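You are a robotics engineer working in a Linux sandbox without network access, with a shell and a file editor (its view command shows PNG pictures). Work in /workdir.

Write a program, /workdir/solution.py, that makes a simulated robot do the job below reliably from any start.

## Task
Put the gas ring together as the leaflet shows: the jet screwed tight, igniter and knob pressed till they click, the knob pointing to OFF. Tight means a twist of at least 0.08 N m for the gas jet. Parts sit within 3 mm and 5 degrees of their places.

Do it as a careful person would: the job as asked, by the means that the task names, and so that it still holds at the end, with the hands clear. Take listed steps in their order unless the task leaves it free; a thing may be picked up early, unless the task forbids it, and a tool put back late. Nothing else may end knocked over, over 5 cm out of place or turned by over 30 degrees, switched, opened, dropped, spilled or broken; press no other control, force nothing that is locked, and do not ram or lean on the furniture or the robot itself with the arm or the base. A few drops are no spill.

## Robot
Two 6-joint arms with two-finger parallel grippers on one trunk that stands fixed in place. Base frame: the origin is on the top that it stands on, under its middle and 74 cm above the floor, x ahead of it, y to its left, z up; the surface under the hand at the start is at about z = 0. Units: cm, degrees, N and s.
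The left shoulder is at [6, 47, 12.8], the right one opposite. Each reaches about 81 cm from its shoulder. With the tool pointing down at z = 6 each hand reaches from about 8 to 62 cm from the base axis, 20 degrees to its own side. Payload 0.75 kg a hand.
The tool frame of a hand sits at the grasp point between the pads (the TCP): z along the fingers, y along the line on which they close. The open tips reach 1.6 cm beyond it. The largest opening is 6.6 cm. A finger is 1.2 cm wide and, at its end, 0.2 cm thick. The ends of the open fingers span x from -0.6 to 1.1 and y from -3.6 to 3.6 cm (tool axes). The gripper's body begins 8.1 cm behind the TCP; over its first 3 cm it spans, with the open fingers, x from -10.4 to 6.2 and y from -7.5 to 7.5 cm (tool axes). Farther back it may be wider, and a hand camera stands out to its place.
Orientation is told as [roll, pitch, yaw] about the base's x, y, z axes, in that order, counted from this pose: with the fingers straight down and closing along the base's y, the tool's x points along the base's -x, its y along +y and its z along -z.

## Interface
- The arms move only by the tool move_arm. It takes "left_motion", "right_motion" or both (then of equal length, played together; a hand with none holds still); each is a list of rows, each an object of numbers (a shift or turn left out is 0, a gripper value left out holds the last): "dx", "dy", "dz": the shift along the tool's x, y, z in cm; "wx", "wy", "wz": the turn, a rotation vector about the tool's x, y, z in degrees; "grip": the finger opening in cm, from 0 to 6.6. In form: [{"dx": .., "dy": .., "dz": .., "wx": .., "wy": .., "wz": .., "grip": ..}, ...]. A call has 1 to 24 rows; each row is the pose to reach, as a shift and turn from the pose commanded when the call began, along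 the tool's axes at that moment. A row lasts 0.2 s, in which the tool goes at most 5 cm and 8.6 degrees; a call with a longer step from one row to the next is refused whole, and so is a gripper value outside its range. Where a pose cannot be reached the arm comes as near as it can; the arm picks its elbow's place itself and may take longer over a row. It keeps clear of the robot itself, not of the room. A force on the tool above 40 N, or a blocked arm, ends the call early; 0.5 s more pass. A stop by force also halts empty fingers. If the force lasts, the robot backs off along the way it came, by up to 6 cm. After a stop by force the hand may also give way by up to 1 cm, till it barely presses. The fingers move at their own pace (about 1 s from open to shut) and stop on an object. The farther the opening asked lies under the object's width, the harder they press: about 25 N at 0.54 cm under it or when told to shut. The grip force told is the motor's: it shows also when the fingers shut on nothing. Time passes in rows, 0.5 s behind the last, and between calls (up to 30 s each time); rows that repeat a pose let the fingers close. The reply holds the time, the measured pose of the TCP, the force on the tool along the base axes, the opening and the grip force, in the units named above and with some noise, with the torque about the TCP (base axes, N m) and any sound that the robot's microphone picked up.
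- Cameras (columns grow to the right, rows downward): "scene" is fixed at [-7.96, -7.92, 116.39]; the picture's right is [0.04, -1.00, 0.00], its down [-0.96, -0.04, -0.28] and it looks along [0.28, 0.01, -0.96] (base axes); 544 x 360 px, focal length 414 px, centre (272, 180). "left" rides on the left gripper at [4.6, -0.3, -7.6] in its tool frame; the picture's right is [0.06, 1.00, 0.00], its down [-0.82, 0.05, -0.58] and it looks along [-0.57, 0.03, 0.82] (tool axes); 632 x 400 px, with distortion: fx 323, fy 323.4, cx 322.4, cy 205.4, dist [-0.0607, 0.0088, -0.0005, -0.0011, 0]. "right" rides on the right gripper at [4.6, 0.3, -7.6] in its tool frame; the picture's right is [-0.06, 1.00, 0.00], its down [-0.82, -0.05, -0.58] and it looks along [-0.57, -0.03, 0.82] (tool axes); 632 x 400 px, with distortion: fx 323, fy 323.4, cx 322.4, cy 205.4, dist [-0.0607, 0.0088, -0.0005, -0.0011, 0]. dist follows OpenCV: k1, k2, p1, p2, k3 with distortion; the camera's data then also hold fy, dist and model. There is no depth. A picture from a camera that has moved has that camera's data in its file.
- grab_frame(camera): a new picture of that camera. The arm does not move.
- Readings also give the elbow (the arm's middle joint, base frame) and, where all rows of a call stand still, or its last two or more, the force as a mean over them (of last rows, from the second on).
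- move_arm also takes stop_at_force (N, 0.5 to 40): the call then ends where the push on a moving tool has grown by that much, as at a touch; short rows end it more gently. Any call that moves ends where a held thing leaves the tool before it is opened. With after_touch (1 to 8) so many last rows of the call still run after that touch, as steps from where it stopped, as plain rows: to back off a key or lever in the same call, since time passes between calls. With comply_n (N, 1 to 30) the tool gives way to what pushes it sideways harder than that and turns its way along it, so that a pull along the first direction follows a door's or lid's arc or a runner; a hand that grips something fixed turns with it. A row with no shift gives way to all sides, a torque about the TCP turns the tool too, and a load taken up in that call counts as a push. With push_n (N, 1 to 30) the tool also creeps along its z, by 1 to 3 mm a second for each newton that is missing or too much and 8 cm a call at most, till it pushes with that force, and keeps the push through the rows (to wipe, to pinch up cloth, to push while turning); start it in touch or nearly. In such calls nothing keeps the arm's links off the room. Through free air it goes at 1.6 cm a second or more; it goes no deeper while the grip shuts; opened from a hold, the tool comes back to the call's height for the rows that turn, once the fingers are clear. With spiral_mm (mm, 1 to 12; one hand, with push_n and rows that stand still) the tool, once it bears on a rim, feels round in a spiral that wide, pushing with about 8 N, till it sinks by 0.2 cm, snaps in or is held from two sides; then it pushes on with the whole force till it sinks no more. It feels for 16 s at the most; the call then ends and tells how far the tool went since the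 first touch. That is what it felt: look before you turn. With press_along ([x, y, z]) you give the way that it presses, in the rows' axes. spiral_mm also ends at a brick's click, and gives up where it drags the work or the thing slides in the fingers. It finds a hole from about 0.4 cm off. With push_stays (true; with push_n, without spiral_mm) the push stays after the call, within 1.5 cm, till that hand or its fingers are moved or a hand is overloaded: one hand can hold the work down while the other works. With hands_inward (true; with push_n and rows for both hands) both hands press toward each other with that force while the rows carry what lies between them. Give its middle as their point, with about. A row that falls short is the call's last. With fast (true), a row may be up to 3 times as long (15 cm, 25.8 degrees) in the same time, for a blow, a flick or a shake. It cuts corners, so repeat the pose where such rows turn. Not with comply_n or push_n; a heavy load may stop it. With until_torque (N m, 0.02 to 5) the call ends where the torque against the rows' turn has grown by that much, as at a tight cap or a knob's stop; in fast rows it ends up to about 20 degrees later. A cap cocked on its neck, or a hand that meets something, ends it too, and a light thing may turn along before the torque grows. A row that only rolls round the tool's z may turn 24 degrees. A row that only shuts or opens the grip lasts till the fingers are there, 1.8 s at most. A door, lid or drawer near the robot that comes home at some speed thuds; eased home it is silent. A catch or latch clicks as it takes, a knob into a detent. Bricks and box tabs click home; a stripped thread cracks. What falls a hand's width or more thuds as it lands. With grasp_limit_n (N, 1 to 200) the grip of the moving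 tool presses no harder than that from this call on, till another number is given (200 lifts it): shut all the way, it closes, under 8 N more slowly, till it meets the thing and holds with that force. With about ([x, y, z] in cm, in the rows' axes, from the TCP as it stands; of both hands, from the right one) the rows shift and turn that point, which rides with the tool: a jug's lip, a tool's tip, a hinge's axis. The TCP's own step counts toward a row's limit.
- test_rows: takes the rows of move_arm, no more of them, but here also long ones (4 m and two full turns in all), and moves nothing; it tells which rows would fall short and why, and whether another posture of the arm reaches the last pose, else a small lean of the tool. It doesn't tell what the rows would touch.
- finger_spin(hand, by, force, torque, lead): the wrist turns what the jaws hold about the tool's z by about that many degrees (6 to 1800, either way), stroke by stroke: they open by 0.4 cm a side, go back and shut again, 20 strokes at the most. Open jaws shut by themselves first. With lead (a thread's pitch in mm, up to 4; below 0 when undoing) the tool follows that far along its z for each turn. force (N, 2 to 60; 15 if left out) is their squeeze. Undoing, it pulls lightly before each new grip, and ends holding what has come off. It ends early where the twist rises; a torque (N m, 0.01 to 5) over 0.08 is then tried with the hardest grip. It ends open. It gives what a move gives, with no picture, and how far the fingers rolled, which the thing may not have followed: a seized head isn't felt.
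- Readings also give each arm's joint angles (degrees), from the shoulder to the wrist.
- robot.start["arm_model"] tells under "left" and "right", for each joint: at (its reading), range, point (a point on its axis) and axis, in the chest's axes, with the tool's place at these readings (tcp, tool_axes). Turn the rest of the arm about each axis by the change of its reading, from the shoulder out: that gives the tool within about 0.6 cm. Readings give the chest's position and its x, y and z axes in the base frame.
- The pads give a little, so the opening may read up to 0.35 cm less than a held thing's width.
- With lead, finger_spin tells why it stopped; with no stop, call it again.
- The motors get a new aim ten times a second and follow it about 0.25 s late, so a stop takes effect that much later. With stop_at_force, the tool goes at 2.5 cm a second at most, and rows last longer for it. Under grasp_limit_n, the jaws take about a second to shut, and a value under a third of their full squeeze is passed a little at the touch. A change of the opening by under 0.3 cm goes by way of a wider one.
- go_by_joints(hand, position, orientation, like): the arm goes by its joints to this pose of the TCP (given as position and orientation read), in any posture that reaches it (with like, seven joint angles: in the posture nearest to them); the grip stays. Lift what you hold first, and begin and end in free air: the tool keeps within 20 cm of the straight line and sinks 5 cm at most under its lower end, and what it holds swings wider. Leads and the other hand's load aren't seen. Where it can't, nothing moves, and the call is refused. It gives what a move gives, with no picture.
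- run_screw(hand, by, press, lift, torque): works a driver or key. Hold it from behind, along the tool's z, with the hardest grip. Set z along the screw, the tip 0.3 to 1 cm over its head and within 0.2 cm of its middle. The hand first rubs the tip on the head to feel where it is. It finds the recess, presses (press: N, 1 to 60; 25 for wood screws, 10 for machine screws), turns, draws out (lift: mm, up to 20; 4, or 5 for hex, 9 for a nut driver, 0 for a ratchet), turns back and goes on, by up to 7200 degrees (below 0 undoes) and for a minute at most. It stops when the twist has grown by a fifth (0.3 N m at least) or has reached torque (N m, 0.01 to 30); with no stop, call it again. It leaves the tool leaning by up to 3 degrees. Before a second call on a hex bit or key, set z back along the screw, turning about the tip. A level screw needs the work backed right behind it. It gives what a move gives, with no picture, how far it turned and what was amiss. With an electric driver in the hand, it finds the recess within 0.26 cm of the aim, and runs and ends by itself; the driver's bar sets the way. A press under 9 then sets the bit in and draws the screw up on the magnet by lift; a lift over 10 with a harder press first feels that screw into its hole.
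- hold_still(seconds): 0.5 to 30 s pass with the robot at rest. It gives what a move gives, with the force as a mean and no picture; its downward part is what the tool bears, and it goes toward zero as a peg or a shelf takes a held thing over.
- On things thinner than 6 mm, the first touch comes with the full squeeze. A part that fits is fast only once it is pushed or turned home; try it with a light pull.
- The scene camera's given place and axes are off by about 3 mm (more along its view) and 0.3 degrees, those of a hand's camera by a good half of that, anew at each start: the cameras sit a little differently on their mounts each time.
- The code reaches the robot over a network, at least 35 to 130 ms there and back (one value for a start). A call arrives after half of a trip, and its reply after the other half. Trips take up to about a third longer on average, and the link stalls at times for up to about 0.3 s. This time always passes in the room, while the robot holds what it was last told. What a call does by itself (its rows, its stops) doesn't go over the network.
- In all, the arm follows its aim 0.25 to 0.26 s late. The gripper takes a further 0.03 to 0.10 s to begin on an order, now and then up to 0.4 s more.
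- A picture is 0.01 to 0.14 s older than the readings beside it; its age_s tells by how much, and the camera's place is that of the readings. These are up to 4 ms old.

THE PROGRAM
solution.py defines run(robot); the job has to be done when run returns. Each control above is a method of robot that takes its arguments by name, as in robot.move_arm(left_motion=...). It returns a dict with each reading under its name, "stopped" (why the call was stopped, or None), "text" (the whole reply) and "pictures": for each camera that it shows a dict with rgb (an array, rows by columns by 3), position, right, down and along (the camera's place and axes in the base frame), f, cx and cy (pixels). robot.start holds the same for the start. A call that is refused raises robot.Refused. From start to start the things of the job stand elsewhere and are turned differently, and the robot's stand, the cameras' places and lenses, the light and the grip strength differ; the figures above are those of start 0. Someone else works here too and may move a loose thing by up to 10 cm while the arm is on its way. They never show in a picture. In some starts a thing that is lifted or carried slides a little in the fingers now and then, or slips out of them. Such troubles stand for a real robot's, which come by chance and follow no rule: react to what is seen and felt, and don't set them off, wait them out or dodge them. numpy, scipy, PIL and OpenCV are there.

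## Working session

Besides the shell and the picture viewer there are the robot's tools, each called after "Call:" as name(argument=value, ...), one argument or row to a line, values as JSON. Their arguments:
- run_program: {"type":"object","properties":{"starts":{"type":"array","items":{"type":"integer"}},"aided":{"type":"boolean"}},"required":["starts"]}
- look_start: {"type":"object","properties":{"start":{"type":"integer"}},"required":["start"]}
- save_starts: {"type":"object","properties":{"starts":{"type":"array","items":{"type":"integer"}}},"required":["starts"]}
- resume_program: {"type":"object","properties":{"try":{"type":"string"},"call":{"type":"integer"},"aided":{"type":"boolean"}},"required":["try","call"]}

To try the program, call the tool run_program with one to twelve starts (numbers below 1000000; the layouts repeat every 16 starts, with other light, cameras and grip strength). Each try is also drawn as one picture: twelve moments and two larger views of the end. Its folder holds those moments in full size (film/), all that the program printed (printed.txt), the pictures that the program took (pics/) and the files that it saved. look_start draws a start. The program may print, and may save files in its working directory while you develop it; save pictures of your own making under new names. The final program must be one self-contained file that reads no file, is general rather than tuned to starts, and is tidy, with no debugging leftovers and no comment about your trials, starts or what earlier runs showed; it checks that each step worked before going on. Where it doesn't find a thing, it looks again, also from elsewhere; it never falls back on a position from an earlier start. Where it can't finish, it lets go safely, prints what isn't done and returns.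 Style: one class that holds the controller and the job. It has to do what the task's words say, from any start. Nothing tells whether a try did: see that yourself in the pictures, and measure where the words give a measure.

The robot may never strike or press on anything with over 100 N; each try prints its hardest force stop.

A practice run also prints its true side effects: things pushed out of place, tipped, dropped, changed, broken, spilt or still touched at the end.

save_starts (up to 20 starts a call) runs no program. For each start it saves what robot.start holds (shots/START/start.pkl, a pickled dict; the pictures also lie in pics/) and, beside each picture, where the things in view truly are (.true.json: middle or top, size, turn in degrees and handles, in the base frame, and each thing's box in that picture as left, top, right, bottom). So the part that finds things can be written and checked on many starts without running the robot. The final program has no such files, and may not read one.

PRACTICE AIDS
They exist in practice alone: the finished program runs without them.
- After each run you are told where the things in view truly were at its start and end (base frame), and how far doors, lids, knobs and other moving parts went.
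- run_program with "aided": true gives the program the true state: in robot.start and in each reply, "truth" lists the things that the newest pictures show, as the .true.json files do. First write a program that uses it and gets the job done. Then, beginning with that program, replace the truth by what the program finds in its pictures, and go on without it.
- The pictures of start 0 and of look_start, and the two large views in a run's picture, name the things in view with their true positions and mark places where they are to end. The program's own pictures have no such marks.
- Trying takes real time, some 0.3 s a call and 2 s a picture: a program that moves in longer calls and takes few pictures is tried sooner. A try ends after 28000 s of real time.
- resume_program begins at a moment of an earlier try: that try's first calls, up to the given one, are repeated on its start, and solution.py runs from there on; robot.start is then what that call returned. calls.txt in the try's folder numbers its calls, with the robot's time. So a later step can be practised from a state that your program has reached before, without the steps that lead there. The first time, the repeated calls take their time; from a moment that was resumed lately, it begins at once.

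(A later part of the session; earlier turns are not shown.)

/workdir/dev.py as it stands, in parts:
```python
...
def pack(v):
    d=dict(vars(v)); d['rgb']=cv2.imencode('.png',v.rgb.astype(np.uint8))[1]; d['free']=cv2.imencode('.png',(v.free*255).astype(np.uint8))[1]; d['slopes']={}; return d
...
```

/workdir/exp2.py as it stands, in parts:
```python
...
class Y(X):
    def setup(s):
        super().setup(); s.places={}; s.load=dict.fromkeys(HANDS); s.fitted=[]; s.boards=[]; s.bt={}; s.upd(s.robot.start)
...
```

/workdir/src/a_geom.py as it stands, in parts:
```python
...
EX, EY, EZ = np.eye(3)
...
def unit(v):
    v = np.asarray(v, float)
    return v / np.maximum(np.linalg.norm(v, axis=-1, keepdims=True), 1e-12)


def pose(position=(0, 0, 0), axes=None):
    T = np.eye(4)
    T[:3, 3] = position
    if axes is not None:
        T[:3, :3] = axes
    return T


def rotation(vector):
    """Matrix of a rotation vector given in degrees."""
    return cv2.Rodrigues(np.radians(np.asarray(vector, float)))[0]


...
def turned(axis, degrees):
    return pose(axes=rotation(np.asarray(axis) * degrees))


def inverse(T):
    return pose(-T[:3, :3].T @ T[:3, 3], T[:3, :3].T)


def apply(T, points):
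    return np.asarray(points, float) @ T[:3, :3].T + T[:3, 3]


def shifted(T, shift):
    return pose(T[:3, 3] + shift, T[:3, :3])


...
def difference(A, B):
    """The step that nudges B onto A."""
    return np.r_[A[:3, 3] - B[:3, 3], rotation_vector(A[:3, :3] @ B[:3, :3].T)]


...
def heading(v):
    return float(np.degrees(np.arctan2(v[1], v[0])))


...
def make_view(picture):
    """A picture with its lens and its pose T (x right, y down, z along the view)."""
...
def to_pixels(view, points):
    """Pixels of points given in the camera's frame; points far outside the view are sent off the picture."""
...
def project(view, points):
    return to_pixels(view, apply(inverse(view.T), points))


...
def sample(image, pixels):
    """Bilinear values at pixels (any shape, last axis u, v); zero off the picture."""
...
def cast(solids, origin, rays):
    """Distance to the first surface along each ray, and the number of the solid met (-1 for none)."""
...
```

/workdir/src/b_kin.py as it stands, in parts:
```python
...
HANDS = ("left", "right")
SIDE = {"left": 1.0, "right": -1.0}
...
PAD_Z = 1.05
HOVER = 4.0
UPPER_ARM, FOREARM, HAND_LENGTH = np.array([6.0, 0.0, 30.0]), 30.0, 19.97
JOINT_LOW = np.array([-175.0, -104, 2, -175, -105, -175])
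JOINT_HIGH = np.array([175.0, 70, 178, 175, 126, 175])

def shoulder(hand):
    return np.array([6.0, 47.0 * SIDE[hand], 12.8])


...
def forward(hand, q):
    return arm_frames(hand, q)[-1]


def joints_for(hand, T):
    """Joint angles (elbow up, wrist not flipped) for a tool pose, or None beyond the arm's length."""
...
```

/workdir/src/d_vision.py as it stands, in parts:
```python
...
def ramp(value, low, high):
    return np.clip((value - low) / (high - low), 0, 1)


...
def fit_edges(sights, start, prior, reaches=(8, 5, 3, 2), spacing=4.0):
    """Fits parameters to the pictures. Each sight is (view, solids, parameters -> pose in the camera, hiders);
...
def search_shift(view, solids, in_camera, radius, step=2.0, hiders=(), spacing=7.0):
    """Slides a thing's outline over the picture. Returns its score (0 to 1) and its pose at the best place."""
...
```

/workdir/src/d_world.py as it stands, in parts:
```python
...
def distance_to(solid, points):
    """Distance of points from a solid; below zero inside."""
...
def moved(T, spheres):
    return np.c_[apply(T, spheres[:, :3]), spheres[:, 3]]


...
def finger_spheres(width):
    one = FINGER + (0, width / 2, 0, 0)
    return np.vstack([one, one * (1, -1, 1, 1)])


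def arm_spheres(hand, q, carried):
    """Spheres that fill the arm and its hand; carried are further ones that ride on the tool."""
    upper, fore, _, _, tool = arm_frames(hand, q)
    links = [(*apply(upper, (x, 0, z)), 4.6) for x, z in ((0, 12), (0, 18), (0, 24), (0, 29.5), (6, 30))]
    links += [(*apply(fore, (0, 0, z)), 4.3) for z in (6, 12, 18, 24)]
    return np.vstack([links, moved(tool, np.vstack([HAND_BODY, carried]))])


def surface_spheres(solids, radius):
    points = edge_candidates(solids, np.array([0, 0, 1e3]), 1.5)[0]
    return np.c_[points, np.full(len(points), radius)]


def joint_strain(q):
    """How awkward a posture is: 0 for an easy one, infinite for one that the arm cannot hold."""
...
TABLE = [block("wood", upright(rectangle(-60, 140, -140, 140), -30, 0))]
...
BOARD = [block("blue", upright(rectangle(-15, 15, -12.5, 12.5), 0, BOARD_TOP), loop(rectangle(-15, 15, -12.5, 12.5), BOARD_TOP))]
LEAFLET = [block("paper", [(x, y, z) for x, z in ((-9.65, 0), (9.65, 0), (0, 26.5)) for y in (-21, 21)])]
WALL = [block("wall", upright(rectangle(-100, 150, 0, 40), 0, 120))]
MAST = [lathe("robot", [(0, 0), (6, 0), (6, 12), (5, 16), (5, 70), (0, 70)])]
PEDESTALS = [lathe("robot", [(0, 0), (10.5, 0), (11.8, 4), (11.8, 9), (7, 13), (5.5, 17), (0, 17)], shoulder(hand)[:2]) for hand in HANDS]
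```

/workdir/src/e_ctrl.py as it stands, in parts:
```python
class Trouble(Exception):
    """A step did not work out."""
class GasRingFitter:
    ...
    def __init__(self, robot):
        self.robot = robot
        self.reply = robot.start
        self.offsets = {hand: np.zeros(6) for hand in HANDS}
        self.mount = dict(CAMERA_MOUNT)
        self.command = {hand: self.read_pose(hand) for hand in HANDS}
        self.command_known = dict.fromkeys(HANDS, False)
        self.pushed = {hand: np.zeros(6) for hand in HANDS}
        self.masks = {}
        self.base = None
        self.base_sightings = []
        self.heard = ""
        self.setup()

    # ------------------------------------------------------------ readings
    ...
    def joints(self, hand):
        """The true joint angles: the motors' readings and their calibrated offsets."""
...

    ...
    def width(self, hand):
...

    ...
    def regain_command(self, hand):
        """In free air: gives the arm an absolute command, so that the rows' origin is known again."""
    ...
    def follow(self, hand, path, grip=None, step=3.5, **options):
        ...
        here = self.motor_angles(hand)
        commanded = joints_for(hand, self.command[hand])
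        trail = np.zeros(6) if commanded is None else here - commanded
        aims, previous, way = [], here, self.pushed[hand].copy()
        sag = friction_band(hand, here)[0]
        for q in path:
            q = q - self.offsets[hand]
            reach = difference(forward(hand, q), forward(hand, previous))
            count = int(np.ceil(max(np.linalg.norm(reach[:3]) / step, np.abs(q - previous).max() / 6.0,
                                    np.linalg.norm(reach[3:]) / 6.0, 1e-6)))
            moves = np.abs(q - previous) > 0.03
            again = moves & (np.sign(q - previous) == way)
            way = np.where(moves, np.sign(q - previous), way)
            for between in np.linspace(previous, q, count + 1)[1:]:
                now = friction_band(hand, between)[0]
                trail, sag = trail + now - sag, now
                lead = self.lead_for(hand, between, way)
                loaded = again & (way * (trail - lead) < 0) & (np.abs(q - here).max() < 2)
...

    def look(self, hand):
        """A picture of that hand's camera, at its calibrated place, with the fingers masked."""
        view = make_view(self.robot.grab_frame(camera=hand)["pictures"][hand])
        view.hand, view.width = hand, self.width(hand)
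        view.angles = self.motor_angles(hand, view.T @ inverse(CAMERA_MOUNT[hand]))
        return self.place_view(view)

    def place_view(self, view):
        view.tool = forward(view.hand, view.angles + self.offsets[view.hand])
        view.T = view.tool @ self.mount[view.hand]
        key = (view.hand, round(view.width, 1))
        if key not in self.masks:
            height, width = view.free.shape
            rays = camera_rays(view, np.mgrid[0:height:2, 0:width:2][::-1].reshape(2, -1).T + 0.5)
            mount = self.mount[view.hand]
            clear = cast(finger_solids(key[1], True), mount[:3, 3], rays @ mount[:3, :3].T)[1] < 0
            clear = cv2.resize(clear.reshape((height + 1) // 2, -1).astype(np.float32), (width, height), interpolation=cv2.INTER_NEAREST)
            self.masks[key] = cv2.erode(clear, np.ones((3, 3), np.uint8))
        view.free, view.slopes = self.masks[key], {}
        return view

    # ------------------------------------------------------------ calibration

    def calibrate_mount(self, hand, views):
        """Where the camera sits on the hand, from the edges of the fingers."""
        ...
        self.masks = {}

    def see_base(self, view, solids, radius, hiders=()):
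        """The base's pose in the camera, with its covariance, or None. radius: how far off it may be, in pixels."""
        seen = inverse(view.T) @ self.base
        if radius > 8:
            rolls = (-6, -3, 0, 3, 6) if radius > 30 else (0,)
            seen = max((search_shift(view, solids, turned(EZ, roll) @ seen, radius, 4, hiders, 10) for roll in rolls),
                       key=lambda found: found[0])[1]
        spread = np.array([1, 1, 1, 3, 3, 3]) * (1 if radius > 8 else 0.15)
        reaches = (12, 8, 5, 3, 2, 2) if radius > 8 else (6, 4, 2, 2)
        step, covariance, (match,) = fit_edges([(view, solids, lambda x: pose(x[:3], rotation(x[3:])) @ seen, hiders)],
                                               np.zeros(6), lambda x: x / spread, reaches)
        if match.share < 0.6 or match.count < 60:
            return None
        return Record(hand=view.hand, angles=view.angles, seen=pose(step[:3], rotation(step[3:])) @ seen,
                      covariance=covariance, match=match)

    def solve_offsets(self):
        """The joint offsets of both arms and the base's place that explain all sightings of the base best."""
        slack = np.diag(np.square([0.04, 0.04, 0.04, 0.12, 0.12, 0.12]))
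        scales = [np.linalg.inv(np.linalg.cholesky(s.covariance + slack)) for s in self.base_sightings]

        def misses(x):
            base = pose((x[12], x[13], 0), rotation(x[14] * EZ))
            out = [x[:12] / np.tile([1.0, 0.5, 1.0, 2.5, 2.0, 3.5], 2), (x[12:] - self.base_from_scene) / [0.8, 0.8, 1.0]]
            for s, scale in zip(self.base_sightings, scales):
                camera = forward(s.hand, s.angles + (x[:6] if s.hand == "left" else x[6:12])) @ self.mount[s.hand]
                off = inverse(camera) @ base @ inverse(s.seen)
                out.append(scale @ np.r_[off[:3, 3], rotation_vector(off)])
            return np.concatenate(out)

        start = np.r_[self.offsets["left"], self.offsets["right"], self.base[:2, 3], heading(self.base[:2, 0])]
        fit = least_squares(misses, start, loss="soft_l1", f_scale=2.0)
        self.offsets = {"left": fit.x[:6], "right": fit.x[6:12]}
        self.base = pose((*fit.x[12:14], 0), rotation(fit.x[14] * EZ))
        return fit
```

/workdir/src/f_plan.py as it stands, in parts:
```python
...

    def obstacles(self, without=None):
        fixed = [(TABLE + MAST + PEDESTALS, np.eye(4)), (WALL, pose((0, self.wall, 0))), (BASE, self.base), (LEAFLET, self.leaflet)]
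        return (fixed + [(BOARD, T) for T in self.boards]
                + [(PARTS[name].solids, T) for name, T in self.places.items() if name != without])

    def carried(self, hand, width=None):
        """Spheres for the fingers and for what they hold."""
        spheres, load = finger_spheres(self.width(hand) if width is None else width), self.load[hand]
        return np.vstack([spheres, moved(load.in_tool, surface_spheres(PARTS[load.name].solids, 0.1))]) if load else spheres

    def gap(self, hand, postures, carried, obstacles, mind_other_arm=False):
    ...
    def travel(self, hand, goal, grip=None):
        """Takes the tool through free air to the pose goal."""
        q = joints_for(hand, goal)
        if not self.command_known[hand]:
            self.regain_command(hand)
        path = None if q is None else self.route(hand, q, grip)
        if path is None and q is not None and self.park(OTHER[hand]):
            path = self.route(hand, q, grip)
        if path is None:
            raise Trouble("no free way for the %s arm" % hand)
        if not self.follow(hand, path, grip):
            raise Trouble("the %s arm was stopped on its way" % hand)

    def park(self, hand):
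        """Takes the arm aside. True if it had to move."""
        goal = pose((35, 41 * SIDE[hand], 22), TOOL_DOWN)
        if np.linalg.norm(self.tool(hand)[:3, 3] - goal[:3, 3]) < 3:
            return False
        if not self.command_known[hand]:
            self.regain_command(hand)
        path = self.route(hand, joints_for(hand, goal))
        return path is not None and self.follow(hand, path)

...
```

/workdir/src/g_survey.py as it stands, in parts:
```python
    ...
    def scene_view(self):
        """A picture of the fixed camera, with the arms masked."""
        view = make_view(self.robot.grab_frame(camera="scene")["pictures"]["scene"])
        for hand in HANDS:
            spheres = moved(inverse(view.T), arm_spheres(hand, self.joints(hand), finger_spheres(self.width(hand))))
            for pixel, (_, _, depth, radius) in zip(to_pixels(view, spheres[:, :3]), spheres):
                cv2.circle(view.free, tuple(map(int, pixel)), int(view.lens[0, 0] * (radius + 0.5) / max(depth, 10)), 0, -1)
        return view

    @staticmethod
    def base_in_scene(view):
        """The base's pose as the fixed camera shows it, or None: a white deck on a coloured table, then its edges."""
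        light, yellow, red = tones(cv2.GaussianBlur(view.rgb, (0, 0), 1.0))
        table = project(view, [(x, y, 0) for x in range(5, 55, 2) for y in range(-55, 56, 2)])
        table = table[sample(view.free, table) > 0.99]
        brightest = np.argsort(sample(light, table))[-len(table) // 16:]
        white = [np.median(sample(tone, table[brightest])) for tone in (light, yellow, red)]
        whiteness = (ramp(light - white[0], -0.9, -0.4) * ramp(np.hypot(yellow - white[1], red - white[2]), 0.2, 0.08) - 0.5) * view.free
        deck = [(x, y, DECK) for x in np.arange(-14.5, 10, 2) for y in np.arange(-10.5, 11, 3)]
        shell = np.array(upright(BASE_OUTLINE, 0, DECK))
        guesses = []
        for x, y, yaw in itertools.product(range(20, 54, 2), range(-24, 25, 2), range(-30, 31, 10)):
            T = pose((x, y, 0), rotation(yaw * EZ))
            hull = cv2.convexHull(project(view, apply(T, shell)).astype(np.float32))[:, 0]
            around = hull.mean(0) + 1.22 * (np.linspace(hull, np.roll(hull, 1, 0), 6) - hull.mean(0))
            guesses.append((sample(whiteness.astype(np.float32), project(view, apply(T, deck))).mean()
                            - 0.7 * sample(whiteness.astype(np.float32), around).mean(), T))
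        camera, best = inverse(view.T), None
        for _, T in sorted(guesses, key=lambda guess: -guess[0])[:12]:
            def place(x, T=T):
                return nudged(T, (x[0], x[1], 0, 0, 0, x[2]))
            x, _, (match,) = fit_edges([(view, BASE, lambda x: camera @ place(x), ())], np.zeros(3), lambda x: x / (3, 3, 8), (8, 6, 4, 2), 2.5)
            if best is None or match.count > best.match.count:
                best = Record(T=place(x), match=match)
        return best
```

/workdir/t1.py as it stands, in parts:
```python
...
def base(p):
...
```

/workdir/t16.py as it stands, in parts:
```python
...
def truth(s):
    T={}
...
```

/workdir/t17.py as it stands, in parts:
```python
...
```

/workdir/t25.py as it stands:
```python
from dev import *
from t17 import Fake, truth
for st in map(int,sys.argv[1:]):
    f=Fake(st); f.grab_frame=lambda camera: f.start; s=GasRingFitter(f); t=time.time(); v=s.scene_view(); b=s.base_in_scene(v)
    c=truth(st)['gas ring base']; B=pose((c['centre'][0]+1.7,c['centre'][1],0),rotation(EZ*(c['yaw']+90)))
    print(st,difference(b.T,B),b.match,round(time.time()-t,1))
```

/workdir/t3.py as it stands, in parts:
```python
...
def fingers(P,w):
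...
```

```bash
cd /workdir; python - <<'EOF'
s=open('src/g_survey.py').read()
i=s.index("        camera, best = inverse(view.T), None")
s=s[:i]+'''        camera, tried = inverse(view.T), []
        for _, T in sorted(guesses, key=lambda guess: -guess[0])[:600]:
            if any(np.linalg.norm(difference(T, other) / (3, 3, 1, 1, 1, 12)) < 1 for other in tried):
                continue
            tried.append(T)
            x, _, (match,) = fit_edges([(view, BASE, lambda x: camera @ T @ on_table(x), ())], np.zeros(3),
                                       lambda x: x / (3, 3, 8), (8, 6, 4, 3, 2), 2.5)
            if match.share > 0.62 and match.count > 70:
                return T @ on_table(x)
        return None
'''
s=s.replace("T = pose((x, y, 0), rotation(yaw * EZ))","T = on_table((x, y, yaw))")
s=s.replace("""        whiteness = (ramp(light - white[0], -0.9, -0.4) * ramp(np.hypot(yellow - white[1], red - white[2]), 0.2, 0.08) - 0.5) * view.free
""","""        whiteness = ramp(light - white[0], -0.9, -0.4) * ramp(np.hypot(yellow - white[1], red - white[2]), 0.2, 0.08)
        whiteness = ((whiteness - 0.5) * view.free).astype(np.float32)
""").replace("whiteness.astype(np.float32)","whiteness")
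open('src/g_survey.py','w').write(s)
s=open('src/a_geom.py').read()
s=s.replace('''def inverse(T):''','''def on_table(place):
    """The pose of something that stands on the table at (x, y, turn)."""
    return pose((place[0], place[1], 0), rotation(place[2] * EZ))


def inverse(T):''')
open('src/a_geom.py','w').write(s)
EOF
sed -i 's/print(st,difference(b.T,B),b.match,/print(st,None if b is None else difference(b,B),/' t25.py; python t25.py $(seq 0 15)
```

```text
0 [-0.04  0.4   0.    0.    0.    0.27] 0.6
1 [ 0.05  0.34  0.    0.    0.   -0.03] 0.6
2 [ 0.34 -0.41  0.    0.    0.    0.11] 0.6
3 [ 0.24 -0.17  0.    0.    0.    0.22] 0.6
4 [ 0.33  0.06  0.    0.    0.   -0.05] 0.8
5 [ 0.57  0.43  0.    0.    0.   -0.49] 0.6
6 [ 0.4   0.22  0.    0.    0.   -0.72] 0.6
7 [-1.26 -1.21  0.    0.    0.   -0.07] 0.6
8 [-0.62  0.34  0.    0.    0.   -0.36] 0.6
9 [-1.27 -0.14  0.    0.    0.   -0.56] 1.8
10 [0.52 0.06 0.   0.   0.   0.65] 0.7
11 [-0.25 -0.06  0.    0.    0.   -0.22] 0.6
12 [-0.18  0.18  0.    0.    0.    0.36] 0.6
13 [ 0.54 -0.82  0.    0.    0.   -0.31] 0.6
14 [-0.56  0.03  0.    0.    0.   -0.11] 0.7
15 [0.38 0.11 0.   0.   0.   0.24] 0.7
```

```bash
cd /workdir; python - <<'EOF'
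s=open('src/g_survey.py').read()
s=s.replace('''        for hand in HANDS:
            spheres = moved(inverse(view.T), arm_spheres(hand, self.joints(hand), finger_spheres(self.width(hand))))
            for pixel, (_, _, depth, radius) in zip(to_pixels(view, spheres[:, :3]), spheres):
                cv2.circle(view.free, tuple(map(int, pixel)), int(view.lens[0, 0] * (radius + 0.5) / max(depth, 10)), 0, -1)
        return view
''','''        for hand in HANDS:
            blank(view, view.free, arm_spheres(hand, self.joints(hand), finger_spheres(self.width(hand))))
        return view
''')
s+='''
    def find_base(self):
        """Takes the arms aside and finds the base; if they hide it there, they move and it is looked for again."""
        for aside in (PARKED, (30, 44, 34), (46, 46, 16)):
            for hand in HANDS:
                self.park(hand, aside)
            self.base = self.base_in_scene(self.scene_view())
            if self.base is not None:
                self.base_from_scene = np.r_[self.base[:2, 3], heading(self.base[:2, 0])]
                return
        raise Trouble("the base was not found")

    def viewpoint(self, hand, target, distance, yaw, tilt, row=-0.15):
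        """The tool's pose from which the camera shows target that far away, above the fingers."""
        camera = pose(axes=rotation(yaw * EZ) @ rotation(tilt * EY) @ TOOL_DOWN) @ self.mount[hand]
        return shifted(camera @ inverse(self.mount[hand]), target - apply(camera, distance * unit((0, row, 1))))

    def easy(self, hand, T, obstacles, strain=1.6):
        q = joints_for(hand, T)
        return joint_strain(q) < strain and self.gap(hand, [q], self.carried(hand, WIDE), obstacles) > 1.3

    def calibrate(self):
        """Finds each camera's place on its hand and the offsets of the joints, from pictures of the base."""
        for hand in HANDS:
            views, sightings = [], []
            for yaw, tilt, distance in ((0, 10, 26), (-50, 0, 22), (-100, 15, 24), (45, 20, 22), (-25, -10, 27), (-75, 25, 28), (20, 0, 30)):
                poses = (self.viewpoint(hand, apply(self.base, (-5, aside * SIDE[hand], DECK)), distance, yaw * SIDE[hand], tilt)
                         for aside in range(0, 14, 2))
                T = next((T for T in poses if self.easy(hand, T, self.obstacles())), None)
                if T is None:
                    continue
                self.travel(hand, T, 3.5 if len(views) == 1 else WIDE)
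                views.append(self.look(hand))
                if len(views) >= 4:
                    self.calibrate_mount(hand, views)
                    sightings = [found for found in (self.see_base(self.place_view(view)) for view in views) if found]
                if len(sightings) >= 4:
                    break
            if len(sightings) < 3:
                raise Trouble("the %s camera does not make out the base" % hand)
            self.base_sightings += sightings
            self.park(hand)
        self.solve_offsets()

    # ------------------------------------------------------------ looking for parts

    def sweep(self, cells, wanted, reach=44):
        """Yields pictures that show the cells (points), the most wanted ones first, until next to none is left unseen."""
        wanted = np.array(wanted, float)
        total, obstacles = wanted.sum(), self.obstacles()
        while wanted.sum() > 0.004 * total:
            options = []
            for target in cells[self.chance.choice(len(cells), 500, p=wanted / wanted.sum())]:
                hand = HANDS[int(target[1] < self.chance.normal(0, 8))]
                T = self.viewpoint(hand, target, self.chance.uniform(0.65, 0.85) * reach, self.chance.uniform(-180, 180),
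                                   self.chance.uniform(-40, 5), self.chance.uniform(-0.4, -0.1))
                if joint_strain(joints_for(hand, T)) < 1.6:
                    shown = self.shown(hand, T, cells, reach)
                    options.append((wanted @ shown * (1.0 if hand == self.busy else 0.75), hand, T, shown))
            options = itertools.islice((o for o in sorted(options, key=lambda o: -o[0]) if self.easy(o[1], o[2], obstacles)), 8)
            options = [(gain, hand, T, shown & self.unhidden(apply(T, self.mount[hand][:3, 3]), cells)) for gain, hand, T, shown in options]
            gain, hand, T, shown = max(options, key=lambda o: wanted @ o[3] * (o[1] == self.busy or 0.75), default=(0, None, None, None))
            if hand is None or wanted @ shown < 0.003 * total:
                return
            wanted[shown] = 0
            self.travel(hand, T, WIDE)
            yield self.look(hand)

    def shown(self, hand, T, cells, reach):
        """Which cells the camera has well in its picture with the tool at T."""
        lens = Record(**{**vars(self.lenses[hand]), "T": T @ self.mount[hand]})
        ray = cells - lens.T[:3, 3]
        distance = np.linalg.norm(ray, axis=1)
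        return (sample(lens.free, project(lens, cells)) > 0.99) & (distance < reach) & (ray[:, 2] < -0.6 * distance)

    def unhidden(self, eye, cells):
        clear = np.ones(len(cells), bool)
        for solids, T in self.furniture():
            back = inverse(T)
            clear &= cast(solids, apply(back, eye), unit(cells - eye) @ back[:3, :3].T)[0] > np.linalg.norm(cells - eye, axis=1) - 0.5
        return clear

    def table_cells(self):
        """Points all over the free table that the arms can reach."""
        cells = np.array([(x, y, 0.8) for x in np.arange(4, 62, 2.5) for y in np.arange(-65, 66, 2.5)])
        keep = np.min([np.linalg.norm(cells - shoulder(hand), axis=1) for hand in HANDS], 0) < 62
        for solids, T in self.furniture():
            keep &= np.min([distance_to(solid, apply(inverse(T), cells)) for solid in solids], 0) > 0.5
        return cells[keep]
'''
open('src/g_survey.py','w').write(s)

s=open('src/d_world.py').read()
s=s.replace('''def surface_spheres(''','''def blank(view, mask, spheres):
    """Clears the mask where the picture shows these spheres."""
    spheres = moved(inverse(view.T), spheres)
    for pixel, (x, y, depth, radius) in zip(to_pixels(view, spheres[:, :3]), spheres):
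        if depth > radius:
            size = view.lens[0, 0] * (radius + 0.5) * np.linalg.norm((x, y, depth)) / depth ** 2
            cv2.circle(mask, tuple(map(int, pixel)), int(size), 0, -1)


def surface_spheres(''')
s=s.replace('for y in (-21, 21)])]','for y in (-25, 25)])]\nLEAFLET_ON_BASE = pose((24.2, 0, 0))')
open('src/d_world.py','w').write(s)

s=open('src/b_kin.py').read()
s=s.replace("HOVER = 4.0\n","HOVER = 4.0\nWIDE = 6.6\nPARKED = (35, 41, 22)\n")
open('src/b_kin.py','w').write(s)

s=open('src/f_plan.py').read()
i=s.index("    def obstacles("); j=s.index("    def carried(")
s=s[:i]+'''    def furniture(self):
        """What stands on the table for good: the robot's own posts, the base, and the leaflet behind it."""
        posts = [(MAST + PEDESTALS, np.eye(4))]
        return posts if self.base is None else posts + [(BASE, self.base), (LEAFLET, self.base @ LEAFLET_ON_BASE)]

    def obstacles(self, without=None):
        return ([(TABLE, np.eye(4)), (WALL, pose((0, self.wall, 0)))] + self.furniture() + [(BOARD, T) for T in self.boards]
                + [(PARTS[name].solids, T) for name, T in self.places.items() if name != without])

'''+s[j:]
s=s.replace('''        q = joints_for(hand, goal)
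        if not self.command_known[hand]:
            self.regain_command(hand)
        path = None if q is None''','''        q, self.busy = joints_for(hand, goal), hand
        if not self.command_known[hand]:
            self.regain_command(hand)
        path = None if q is None''')
s=s.replace('''    def park(self, hand):''','''    def park(self, hand, place=PARKED):''').replace("pose((35, 41 * SIDE[hand], 22), TOOL_DOWN)","pose(np.multiply(place, (1, SIDE[hand], 1)), TOOL_DOWN)")
open('src/f_plan.py','w').write(s)

s=open('src/e_ctrl.py').read()
s=s.replace('''        self.base = None
        self.base_sightings = []
        self.heard = ""
        self.setup()
''','''        self.lenses = {}
        self.heard = ""
        self.busy = None
        self.chance = np.random.default_rng(0)
        self.base = None
        self.base_from_scene = None
        self.base_sightings = []
        self.wall = shoulder("left")[1] + 11
        self.boards = []
        self.places = {}
        self.load = dict.fromkeys(HANDS)
        self.fitted = []
''')
s=s.replace('''        view.free, view.slopes = self.masks[key], {}
''','''        view.free, view.slopes = self.masks[key], {}
        if view.width > WIDE - 0.2:
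            inner = cv2.erode(view.free, np.ones((31, 31), np.uint8), borderValue=0)
            self.lenses[view.hand] = Record(lens=view.lens, dist=view.dist, free=inner)
''')
i=s.index("    def see_base("); j=s.index("        if match.share < 0.6 or")
s=s[:i]+'''    def see_base(self, view):
        """The base's pose in the camera, with its covariance, or None."""
        seen = max((search_shift(view, BASE, turned(EZ, roll) @ inverse(view.T) @ self.base, 60, 4, (), 10) for roll in (-6, -3, 0, 3, 6)),
                   key=lambda found: found[0])[1]
        step, covariance, (match,) = fit_edges([(view, BASE, lambda x: pose(x[:3], rotation(x[3:])) @ seen, ())],
                                               np.zeros(6), lambda x: x / (1, 1, 1, 3, 3, 3), (12, 8, 5, 3, 2, 2))
'''+s[j:]
s=s.replace("base = pose((x[12], x[13], 0), rotation(x[14] * EZ))","base = on_table(x[12:])").replace("self.base = pose((*fit.x[12:14], 0), rotation(fit.x[14] * EZ))","self.base = on_table(fit.x[12:])").replace("/ [0.8, 0.8, 1.0]]","/ [1.0, 1.0, 1.0]]")
open('src/e_ctrl.py','w').write(s)
EOF
cat > exp.py <<'EOF'
import sys; sys.path.insert(0,'/workdir')
from dev import *
import copy
class X(GasRingFitter):
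    def __init__(s,robot):
        s.f=open('log.txt','w'); s.views=[]; s.truth={}; s.tag=''; s.ncall=0; s.t0=time.time(); s.upd(robot.start); super().__init__(robot)
    def log(s,*a): print(*a,file=s.f,flush=True)
    def upd(s,r):
        for t in r.get('truth') or []: s.truth[t['name']+('L' if t['name']=='blue board' and t['centre'][1]>5 else '')]=t
    def note(s,r):
        s.ncall+=1; s.upd(r); super().note(r)
        ex=[l for l in r['text'].split('\n') if not l.startswith(('left_','right_','right j','left j','chest','time','stops so','hardest'))]
        if ex: s.log('    #%d t=%.1f'%(s.ncall,r['time_s']),ex)
        return r
    def grab(s,camera):
        s.ncall+=1; r=s.robot.grab_frame(camera=camera); s.upd(r); s.inview=[t['name'] for t in r.get('truth') or []]; return make_view(r['pictures'][camera])
    def look(s,h):
        v=super().look(h); v.tag=s.tag; v.call=s.ncall; v.truth=copy.deepcopy(s.truth); v.inview=s.inview; v.qs={k:s.joints(k) for k in HANDS}; s.views.append(pack(v)); return v
    def save(s):
        for v in s.views: v['tool']=forward(v['hand'],v['angles']+s.offsets[v['hand']]); v['T']=v['tool']@s.mount[v['hand']]
        pickle.dump(dict(views=s.views,base=s.base,truth=s.truth,offsets=s.offsets,mount=s.mount),open('data.pkl','wb'))
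    def true_base(s):
        c=s.truth['gas ring base']; return on_table((c['centre'][0],c['centre'][1],c['yaw']+90))@pose((1.7,0,0))
EOF
python - <<'EOF'
s=open('src/e_ctrl.py').read()
s=s.replace('''    def look(self, hand):''','''    def grab(self, camera):
        return make_view(self.robot.grab_frame(camera=camera)["pictures"][camera])

    def look(self, hand):''').replace('''view = make_view(self.robot.grab_frame(camera=hand)["pictures"][hand])''','view = self.grab(hand)')
open('src/e_ctrl.py','w').write(s)
s=open('src/g_survey.py').read()
s=s.replace('''make_view(self.robot.grab_frame(camera="scene")["pictures"]["scene"])''','self.grab("scene")')
open('src/g_survey.py','w').write(s)
EOF
cat > solution.py <<'EOF'
import sys; sys.path.insert(0,'/workdir')
from exp import *
def run(robot):
    s=X(robot)
    try:
        s.find_base(); s.log('scene',difference(s.base,s.true_base()),time.time()-s.t0)
        s.tag='calib'; s.calibrate(); s.log('calib',difference(s.base,s.true_base()),s.offsets,[round(b.match.share,2) for b in s.base_sightings],time.time()-s.t0)
        s.tag='survey'; c=s.table_cells()
        for v in s.sweep(c,np.ones(len(c))): s.log(v.hand,v.T[:3,3],v.T[:3,2],round(time.time()-s.t0))
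    finally: s.save()
EOF
```

```text
(no output)
```

Call:
run_program(
  starts=[16,25],
  aided=true,
)

```text
start 16: the program ran to its end; ended at 165 s after 71 calls; force stops 0; side effects: none; picture: runs/023_start16/film.png
truly, at the start (base frame, cm): gas ring base middle [35.0, -6.0, 3.8], turned -90.0 degrees; drip bowl middle [45.4, -42.7, 1.9], turned -170.0 degrees; burner body middle [17.5, -25.4, 1.7], turned -56.0 degrees; flame crown middle [22.4, -43.5, 1.7], turned -23.0 degrees; burner cover middle [25.0, -54.6, 0.9], turned -160.0 degrees; pan support middle [41.1, 32.6, 2.9], turned 155.0 degrees; control knob middle [15.4, 32.8, 1.2], turned 121.0 degrees; blue board middle [34.4, 25.1, 1.0], turned -95.0 degrees; blue board middle [33.6, -38.7, 0.5], turned -84.0 degrees; leaflet middle [61.6, -3.4, 13.3], turned -92.0 degrees
truly, at the end (base frame, cm): gas ring base middle [35.0, -6.0, 3.8], turned -90.0 degrees; drip bowl middle [45.4, -42.7, 1.9], turned -170.0 degrees; burner body middle [17.5, -25.4, 1.7], turned -56.0 degrees; flame crown middle [22.4, -43.5, 1.7], turned -23.0 degrees; burner cover middle [25.0, -54.6, 0.9], turned -160.0 degrees; pan support middle [41.1, 32.6, 2.9], turned 155.0 degrees; control knob middle [15.4, 32.8, 1.2], turned 121.0 degrees; blue board middle [33.6, -38.7, 0.5], turned -84.0 degrees; blue board middle [34.4, 25.1, 1.0], turned -95.0 degrees

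start 25: the program ran to its end; ended at 154 s after 71 calls; force stops 0; side effects: none; picture: runs/023_start25/film.png
truly, at the start (base frame, cm): gas ring base middle [35.0, -6.0, 3.8], turned -90.0 degrees; drip bowl middle [45.1, -46.2, 1.9], turned 130.0 degrees; burner body middle [25.4, -26.9, 2.7], turned 12.0 degrees; flame crown middle [9.6, -14.6, 0.7], turned 157.0 degrees; burner cover middle [20.5, -40.8, 0.9], turned 11.0 degrees; pan support middle [43.6, 26.2, 3.4], turned -16.0 degrees; gas jet middle [20.5, 16.8, 1.9], turned 140.0 degrees; igniter middle [22.4, 38.7, 1.7], turned 76.0 degrees; control knob middle [25.6, 34.8, 2.2], turned 53.0 degrees; blue board middle [36.8, 24.6, 1.0], turned -100.0 degrees; blue board middle [37.2, -35.9, 0.5], turned -77.0 degrees; leaflet middle [60.5, -6.0, 13.3], turned -90.0 degrees
truly, at the end (base frame, cm): gas ring base middle [35.0, -6.0, 3.8], turned -90.0 degrees; drip bowl middle [45.1, -46.2, 1.9], turned 130.0 degrees; burner body middle [25.4, -26.9, 2.7], turned 12.0 degrees; flame crown middle [9.6, -14.6, 0.7], turned 157.0 degrees; burner cover middle [20.5, -40.8, 0.9], turned 11.0 degrees; pan support middle [43.6, 26.2, 3.4], turned -16.0 degrees; gas jet middle [20.5, 16.8, 1.9], turned 140.0 degrees; control knob middle [25.6, 34.8, 2.2], turned 53.0 degrees; blue board middle [37.2, -35.9, 0.5], turned -77.0 degrees; blue board middle [36.8, 24.6, 1.0], turned -100.0 degrees
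```

```bash
cd /workdir; for d in $(ls -d runs/* | tail -2); do echo $d; cat $d/log.txt; done
```

```text
runs/023_start16
scene [ 0.53  1.02  0.    0.    0.   -0.13] 8.904146909713745
calib [ 0.33 -0.16  0.    0.    0.   -0.19] {'left': array([-0.26,  0.18, -0.47,  1.13, -0.87, -1.1 ]), 'right': array([ 0.25,  0.37, -0.36, -1.39, -0.12,  0.39])} [np.float64(0.91), np.float64(0.91), np.float64(0.89), np.float64(0.95), np.float64(0.92), np.float64(0.93), np.float64(0.93), np.float64(0.9)] 65.34907269477844
right [ 41.59 -23.9   26.94] [-0.36 -0.53 -0.77] 73
left [28.81 46.22 27.8 ] [ 0.55 -0.06 -0.83] 76
left [-3.02 16.56 27.31] [ 0.71  0.07 -0.7 ] 86
left [35.46 34.45 31.65] [ 0.04 -0.52 -0.85] 94
left [39.86 37.65 28.24] [-0.48  0.54 -0.7 ] 104
right [ 48.02 -72.4   29.57] [-0.13  0.77 -0.63] 117
right [  0.35 -25.39  33.61] [ 0.29  0.44 -0.85] 127
right [ 43.03 -46.22  29.3 ] [ 0.65  0.34 -0.68] 133
right [ 29.36 -40.3   30.69] [-0.44 -0.51 -0.74] 141
left [34.72 16.52 25.95] [ 0.6   0.36 -0.71] 147
left [42.04 42.03 28.28] [ 0.5   0.67 -0.55] 151
left [31.31  8.39 33.67] [-0.71 -0.05 -0.7 ] 162
left [32.78 45.73 26.03] [-0.71 -0.24 -0.67] 166
right [ 51.16 -50.46  31.45] [ 0.1  -0.52 -0.85] 171
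right [ 51.5  -23.69  32.17] [-0.6   0.04 -0.8 ] 181
right [ 28.6  -59.34  27.71] [-0.83 -0.02 -0.56] 196
left [26.02 45.9  22.12] [-0.69  0.6  -0.42] 216
runs/023_start25
scene [-0.12  0.38  0.    0.    0.    0.04] 8.34020209312439
calib [-0.35 -0.2   0.    0.    0.    0.02] {'left': array([-0.63, -0.21,  0.42,  1.86,  1.25, -0.27]), 'right': array([ 0.62, -0.1 ,  0.2 , -2.65,  1.21,  1.49])} [np.float64(0.94), np.float64(0.86), np.float64(0.85), np.float64(0.92), np.float64(0.93), np.float64(0.92), np.float64(0.94), np.float64(0.91)] 61.97883629798889
right [ 41.38 -23.84  26.83] [-0.35 -0.52 -0.77] 71
left [37.33 37.36 27.89] [ 0.36  0.4  -0.84] 75
left [35.51 11.41 28.58] [-0.2   0.53 -0.82] 82
left [ 1.52 12.94 32.76] [ 0.5   0.18 -0.85] 87
right [ 40.22 -41.55  28.71] [ 0.28 -0.42 -0.86] 93
right [ 32.11 -41.76  31.33] [-0.48 -0.4  -0.78] 99
right [  1.47 -22.61  33.39] [ 0.35  0.37 -0.86] 108
left [26.43 27.36 26.76] [ 0.62  0.13 -0.77] 113
left [33.25 37.3  23.69] [ 0.12  0.84 -0.53] 118
right [ 36.23 -30.15  31.9 ] [ 0.4   0.38 -0.83] 122
left [37.59 25.94 34.27] [ 0.49 -0.37 -0.79] 128
left [32.09 44.2  25.17] [-0.68  0.44 -0.59] 137
left [30.9  37.7  27.06] [-0.71 -0.25 -0.66] 150
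right [ 30.12 -48.83  28.62] [ 0.06 -0.61 -0.79] 158
right [ 39.4  -48.63  33.06] [ 0.13  0.54 -0.83] 167
left [27.73 40.5  30.1 ] [-0.33  0.42 -0.84] 179
left [44.33 47.77 26.29] [ 0.67 -0.1  -0.73] 188
left [ 1.32 16.96 32.36] [ 0.55 -0.43 -0.72] 194
right [ 14.78 -25.2   27.11] [-0.37 -0.43 -0.82] 202
```

```bash
cd /workdir
python - <<'EOF'
s=open('src/g_survey.py').read()
i=s.index("    def sweep("); j=s.index("    def shown(")
s=s[:i]+'''    def sweep(self, cells, wanted, reach=44):
        """Yields pictures that show the cells (points), the most wanted ones first, until next to none is left unseen."""
        wanted = np.array(wanted, float)
        total = wanted.sum()
        while wanted.sum() > 0.004 * total:
            options, obstacles, now = [], self.obstacles(), {hand: self.joints(hand) for hand in HANDS}
            for target in cells[self.chance.choice(len(cells), 500, p=wanted / wanted.sum())]:
                hand = HANDS[int(target[1] < self.chance.normal(0, 8))]
                T = self.viewpoint(hand, target, self.chance.uniform(0.65, 0.85) * reach, self.chance.uniform(-180, 180),
                                   self.chance.uniform(-40, 5), self.chance.uniform(-0.4, -0.1))
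                q = joints_for(hand, T)
                if joint_strain(q) < 1.6 and T[0, 3] > 8 and abs(T[1, 3]) < 55:
                    options.append(Record(hand=hand, T=T, shown=self.shown(hand, T, cells, reach),
                                          effort=100 + np.abs(q - now[hand]).max() + 30 * (hand != self.busy)))

            def worth(option):
                return wanted @ option.shown / option.effort

            options = list(itertools.islice((o for o in sorted(options, key=worth, reverse=True) if self.easy(o.hand, o.T, obstacles)), 8))
            for option in options:
                option.shown &= self.unhidden(apply(option.T, self.mount[option.hand][:3, 3]), cells)
            best = max(options, key=worth, default=None)
            if best is None or wanted @ best.shown < 0.002 * total:
                return
            wanted[best.shown] = 0
            self.travel(best.hand, best.T, WIDE)
            yield self.look(best.hand)

'''+s[j:]
open('src/g_survey.py','w').write(s)
s=open('src/e_ctrl.py').read()
s=s.replace("""np.abs(q - previous).max() / 6.0,
                                    np.linalg.norm(reach[3:]) / 6.0, 1e-6)))""","""np.abs(q - previous).max() / 7.5,
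                                    np.linalg.norm(reach[3:]) / 7.5, 1e-6)))""")
open('src/e_ctrl.py','w').write(s)
EOF
cat > solution.py <<'EOF'
import sys; sys.path.insert(0,'/workdir')
from exp import *
def run(robot):
    s=X(robot)
    try:
        s.find_base(); s.log('scene',difference(s.base,s.true_base()),time.time()-s.t0)
        s.tag='calib'; s.calibrate(); s.log('calib',difference(s.base,s.true_base()),min(round(b.match.share,2) for b in s.base_sightings),time.time()-s.t0)
        s.tag='survey'; c=s.table_cells()
        for v in itertools.islice(s.sweep(c,np.ones(len(c))),10): pass
        s.log(time.time()-s.t0)
    finally: s.save()
EOF
```

```text
(no output)
```

Call:
run_program(
  starts=[19,23,24,27,30,31,33,36],
  aided=true,
)

```text
start 19: the program ran to its end; ended at 70 s after 44 calls; force stops 0; side effects: none; picture: runs/024_start19/film.png
truly, at the start (base frame, cm): gas ring base middle [35.0, -1.5, 3.8], turned -92.0 degrees; drip bowl middle [36.2, -46.3, 1.9], turned -69.0 degrees; burner body middle [19.6, -31.7, 2.7], turned 152.0 degrees; flame crown middle [13.6, -11.1, 0.7], turned 133.0 degrees; burner cover middle [21.6, -46.4, 1.7], turned 101.0 degrees; pan support middle [37.1, 28.9, 3.4], turned -95.0 degrees; gas jet middle [29.0, 46.2, 0.9], turned -150.0 degrees; igniter middle [45.4, 13.6, 0.5], turned -12.0 degrees; control knob middle [20.9, 14.8, 1.2], turned -98.0 degrees; blue board middle [32.7, 30.2, 1.0], turned -95.0 degrees; blue board middle [34.2, -34.8, 0.5], turned -82.0 degrees; leaflet middle [60.5, -1.0, 13.3], turned -90.0 degrees
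truly, at the end (base frame, cm): gas ring base middle [35.0, -1.5, 3.8], turned -92.0 degrees; drip bowl middle [36.2, -46.3, 1.9], turned -69.0 degrees; burner body middle [19.6, -31.7, 2.7], turned 152.0 degrees; flame crown middle [13.6, -11.1, 0.7], turned 133.0 degrees; burner cover middle [21.6, -46.4, 1.7], turned 101.0 degrees; pan support middle [37.1, 28.9, 3.4], turned -95.0 degrees; gas jet middle [29.0, 46.2, 0.9], turned -150.0 degrees; control knob middle [20.9, 14.8, 1.2], turned -98.0 degrees; blue board middle [34.2, -34.8, 0.5], turned -82.0 degrees; blue board middle [32.7, 30.2, 1.0], turned -95.0 degrees

start 23: the program ran to its end; ended at 72 s after 43 calls; force stops 0; side effects: none; picture: runs/024_start23/film.png
truly, at the start (base frame, cm): gas ring base middle [30.0, 4.0, 3.8], turned -90.0 degrees; drip bowl middle [33.9, -20.7, 1.9], turned 25.0 degrees; burner body middle [24.1, -42.6, 2.2], turned -92.0 degrees; flame crown middle [37.3, -35.5, 1.7], turned 64.0 degrees; burner cover middle [10.3, -9.3, 0.7], turned 4.0 degrees; pan support middle [32.5, 28.1, 3.4], turned -18.0 degrees; gas jet middle [12.6, 32.9, 0.9], turned -87.0 degrees; control knob middle [24.8, 48.8, 1.9], turned -33.0 degrees; blue board middle [31.5, 33.5, 1.0], turned -102.0 degrees; leaflet middle [55.5, 4.0, 13.3], turned -90.0 degrees; blue board middle [31.5, -25.5, 0.5], turned -78.0 degrees
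truly, at the end (base frame, cm): gas ring base middle [30.0, 4.0, 3.8], turned -90.0 degrees; drip bowl middle [33.9, -20.7, 1.9], turned 25.0 degrees; burner body middle [24.1, -42.6, 2.2], turned -92.0 degrees; flame crown middle [37.3, -35.5, 1.7], turned 64.0 degrees; burner cover middle [10.3, -9.3, 0.7], turned 4.0 degrees; pan support middle [32.5, 28.1, 3.4], turned -18.0 degrees; gas jet middle [12.6, 32.9, 0.9], turned -87.0 degrees; igniter middle [20.6, 44.5, 2.7], turned 79.0 degrees; control knob middle [24.8, 48.8, 1.9], turned -33.0 degrees; blue board middle [31.5, -25.5, 0.5], turned -78.0 degrees; blue board middle [31.5, 33.5, 1.0], turned -102.0 degrees; leaflet middle [55.5, 4.0, 13.3], turned -90.0 degrees

start 24: the program ran to its end; ended at 75 s after 43 calls; force stops 0; side effects: none; picture: runs/024_start24/film.png
truly, at the start (base frame, cm): gas ring base middle [28.3, -6.3, 3.8], turned -92.0 degrees; drip bowl middle [38.8, -46.9, 1.9], turned -108.0 degrees; burner body middle [20.8, -49.1, 2.7], turned -143.0 degrees; flame crown middle [24.2, -31.4, 1.7], turned 24.0 degrees; burner cover middle [14.1, -25.3, 1.4], turned 18.0 degrees; pan support middle [36.9, 30.0, 2.9], turned 22.0 degrees; gas jet middle [32.8, 10.2, 0.9], turned -135.0 degrees; control knob middle [10.9, 14.4, 1.2], turned 71.0 degrees; blue board middle [28.7, -38.0, 0.5], turned -87.0 degrees; leaflet middle [56.4, -4.9, 13.3], turned -90.0 degrees; blue board middle [29.7, 24.6, 1.0], turned -90.0 degrees
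truly, at the end (base frame, cm): gas ring base middle [28.3, -6.3, 3.8], turned -92.0 degrees; drip bowl middle [38.8, -46.9, 1.9], turned -108.0 degrees; burner body middle [20.8, -49.1, 2.7], turned -143.0 degrees; flame crown middle [24.2, -31.4, 1.7], turned 24.0 degrees; burner cover middle [14.1, -25.3, 1.4], turned 18.0 degrees; pan support middle [36.9, 30.0, 2.9], turned 22.0 degrees; control knob middle [10.9, 14.4, 1.2], turned 71.0 degrees; blue board middle [28.7, -38.0, 0.5], turned -87.0 degrees; blue board middle [29.7, 24.6, 1.0], turned -90.0 degrees

start 27: the program ran to its end; ended at 64 s after 43 calls; force stops 0; side effects: none; picture: runs/024_start27/film.png
truly, at the start (base frame, cm): gas ring base middle [33.7, -6.4, 3.8], turned -92.0 degrees; drip bowl middle [37.6, -30.0, 1.9], turned 99.0 degrees; burner body middle [30.9, -53.1, 1.7], turned -87.0 degrees; burner cover middle [22.5, -52.5, 0.9], turned -81.0 degrees; pan support middle [40.1, 26.2, 3.4], turned -99.0 degrees; control knob middle [25.2, 36.4, 2.2], turned 178.0 degrees; blue board middle [35.8, -35.9, 0.5], turned -83.0 degrees; leaflet middle [60.5, -6.0, 13.3], turned -90.0 degrees; blue board middle [35.8, 27.9, 1.0], turned -99.0 degrees
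truly, at the end (base frame, cm): gas ring base middle [33.7, -6.4, 3.8], turned -92.0 degrees; drip bowl middle [37.6, -30.0, 1.9], turned 99.0 degrees; burner body middle [30.9, -53.1, 1.7], turned -87.0 degrees; flame crown middle [19.9, -31.5, 1.6], turned 122.0 degrees; burner cover middle [22.5, -52.5, 0.9], turned -81.0 degrees; pan support middle [40.1, 26.2, 3.4], turned -99.0 degrees; igniter middle [29.3, 43.6, 1.7], turned 29.0 degrees; control knob middle [25.2, 36.4, 2.2], turned 178.0 degrees; blue board middle [35.8, 27.9, 1.0], turned -99.0 degrees; blue board middle [35.8, -35.9, 0.5], turned -83.0 degrees; leaflet middle [60.5, -6.0, 13.3], turned -90.0 degrees

start 30: the program ran to its end; ended at 75 s after 44 calls; force stops 0; side effects: none; picture: runs/024_start30/film.png
truly, at the start (base frame, cm): gas ring base middle [35.0, -5.8, 3.8], turned -92.0 degrees; drip bowl middle [48.5, -41.4, 1.9], turned 72.0 degrees; burner body middle [30.4, -28.8, 2.7], turned -75.0 degrees; flame crown middle [19.4, -35.7, 1.6], turned -128.0 degrees; burner cover middle [31.9, -47.1, 1.7], turned -63.0 degrees; pan support middle [41.5, 28.0, 2.9], turned -7.0 degrees; gas jet middle [39.9, 12.0, 1.9], turned 36.0 degrees; control knob middle [17.9, 37.7, 1.2], turned 41.0 degrees; blue board middle [35.4, -36.3, 0.5], turned -75.0 degrees; blue board middle [33.8, 24.4, 1.0], turned -106.0 degrees; leaflet middle [61.5, -5.5, 13.3], turned -92.0 degrees
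truly, at the end (base frame, cm): gas ring base middle [35.0, -5.8, 3.8], turned -92.0 degrees; drip bowl middle [48.5, -41.4, 1.9], turned 72.0 degrees; burner body middle [30.4, -28.8, 2.7], turned -75.0 degrees; flame crown middle [19.4, -35.7, 1.6], turned -128.0 degrees; burner cover middle [31.9, -47.1, 1.7], turned -63.0 degrees; pan support middle [41.5, 28.0, 2.9], turned -7.0 degrees; gas jet middle [39.9, 12.0, 1.9], turned 36.0 degrees; control knob middle [17.9, 37.7, 1.2], turned 41.0 degrees; blue board middle [33.8, 24.4, 1.0], turned -106.0 degrees; blue board middle [35.4, -36.3, 0.5], turned -75.0 degrees; leaflet middle [61.5, -5.5, 13.3], turned -92.0 degrees

start 31: the program ran to its end; ended at 65 s after 43 calls; force stops 0; side effects: none; picture: runs/024_start31/film.png
truly, at the start (base frame, cm): gas ring base middle [33.8, 8.3, 3.8], turned -91.0 degrees; drip bowl middle [51.5, -28.3, 1.9], turned -38.0 degrees; burner body middle [17.8, -17.0, 1.7], turned -7.0 degrees; flame crown middle [29.8, -10.8, 1.7], turned 118.0 degrees; burner cover middle [24.6, -36.2, 1.7], turned -127.0 degrees; pan support middle [38.5, 36.2, 3.4], turned -99.0 degrees; gas jet middle [21.5, 28.6, 1.9], turned 129.0 degrees; control knob middle [15.7, 27.2, 1.2], turned 167.0 degrees; blue board middle [34.2, 37.9, 1.0], turned -99.0 degrees; blue board middle [36.6, -22.3, 0.5], turned -81.0 degrees; leaflet middle [61.2, 9.7, 13.3], turned -88.0 degrees
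truly, at the end (base frame, cm): gas ring base middle [33.8, 8.3, 3.8], turned -91.0 degrees; drip bowl middle [51.5, -28.3, 1.9], turned -38.0 degrees; burner body middle [17.8, -17.0, 1.7], turned -7.0 degrees; flame crown middle [29.8, -10.8, 1.7], turned 118.0 degrees; burner cover middle [24.6, -36.2, 1.7], turned -127.0 degrees; pan support middle [38.5, 36.2, 3.4], turned -99.0 degrees; gas jet middle [21.5, 28.6, 1.9], turned 129.0 degrees; igniter middle [22.9, 54.4, 0.5], turned 171.0 degrees; control knob middle [15.7, 27.2, 1.2], turned 167.0 degrees; blue board middle [34.2, 37.9, 1.0], turned -99.0 degrees; blue board middle [36.6, -22.3, 0.5], turned -81.0 degrees; leaflet middle [61.2, 9.7, 13.3], turned -88.0 degrees

start 33: the program ran to its end; ended at 67 s after 43 calls; force stops 0; side effects: none; picture: runs/024_start33/film.png
truly, at the start (base frame, cm): gas ring base middle [30.0, -6.0, 3.8], turned -90.0 degrees; drip bowl middle [38.6, -44.0, 1.9], turned -91.0 degrees; burner body middle [13.1, -23.7, 2.7], turned 81.0 degrees; flame crown middle [30.2, -57.3, 0.7], turned 99.0 degrees; burner cover middle [9.8, -12.6, 0.7], turned -115.0 degrees; pan support middle [35.8, 24.3, 3.4], turned -103.0 degrees; control knob middle [18.3, 40.8, 1.8], turned 49.0 degrees; blue board middle [31.7, 26.2, 1.0], turned -103.0 degrees; leaflet middle [56.8, -3.6, 13.3], turned -89.0 degrees; blue board middle [28.4, -33.5, 0.5], turned -84.0 degrees
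truly, at the end (base frame, cm): gas ring base middle [30.0, -6.0, 3.8], turned -90.0 degrees; drip bowl middle [38.6, -44.0, 1.9], turned -91.0 degrees; burner body middle [13.1, -23.7, 2.7], turned 81.0 degrees; flame crown middle [30.2, -57.3, 0.7], turned 99.0 degrees; burner cover middle [9.8, -12.6, 0.7], turned -115.0 degrees; pan support middle [35.8, 24.3, 3.4], turned -103.0 degrees; gas jet middle [15.5, 16.0, 0.9], turned -64.0 degrees; igniter middle [14.5, 24.5, 1.7], turned 168.0 degrees; control knob middle [18.3, 40.8, 1.8], turned 49.0 degrees; blue board middle [31.7, 26.2, 1.0], turned -103.0 degrees; blue board middle [28.4, -33.5, 0.5], turned -84.0 degrees

start 36: the program ran to its end; ended at 63 s after 43 calls; force stops 0; side effects: none; picture: runs/024_start36/film.png
truly, at the start (base frame, cm): gas ring base middle [35.0, -6.0, 3.8], turned -90.0 degrees; drip bowl middle [49.2, -40.5, 1.9], turned -78.0 degrees; burner body middle [15.2, -12.4, 1.7], turned 177.0 degrees; flame crown middle [18.5, -24.0, 1.2], turned 72.0 degrees; burner cover middle [16.2, -34.9, 0.7], turned 121.0 degrees; pan support middle [44.3, 29.9, 2.9], turned 90.0 degrees; control knob middle [39.2, 15.3, 2.2], turned 59.0 degrees; blue board middle [35.9, -35.4, 0.5], turned -77.0 degrees; blue board middle [36.3, 27.2, 1.0], turned -100.0 degrees; leaflet middle [61.3, -6.1, 13.3], turned -90.0 degrees
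truly, at the end (base frame, cm): gas ring base middle [35.0, -6.0, 3.8], turned -90.0 degrees; drip bowl middle [49.2, -40.5, 1.9], turned -78.0 degrees; burner body middle [15.2, -12.4, 1.7], turned 177.0 degrees; flame crown middle [18.5, -24.0, 1.2], turned 72.0 degrees; burner cover middle [16.2, -34.9, 0.7], turned 121.0 degrees; pan support middle [44.3, 29.9, 2.9], turned 90.0 degrees; gas jet middle [17.4, 20.0, 0.9], turned 100.0 degrees; igniter middle [15.5, 12.0, 1.7], turned -10.0 degrees; control knob middle [39.2, 15.3, 2.2], turned 59.0 degrees; blue board middle [35.9, -35.4, 0.5], turned -77.0 degrees; blue board middle [36.3, 27.2, 1.0], turned -100.0 degrees
```

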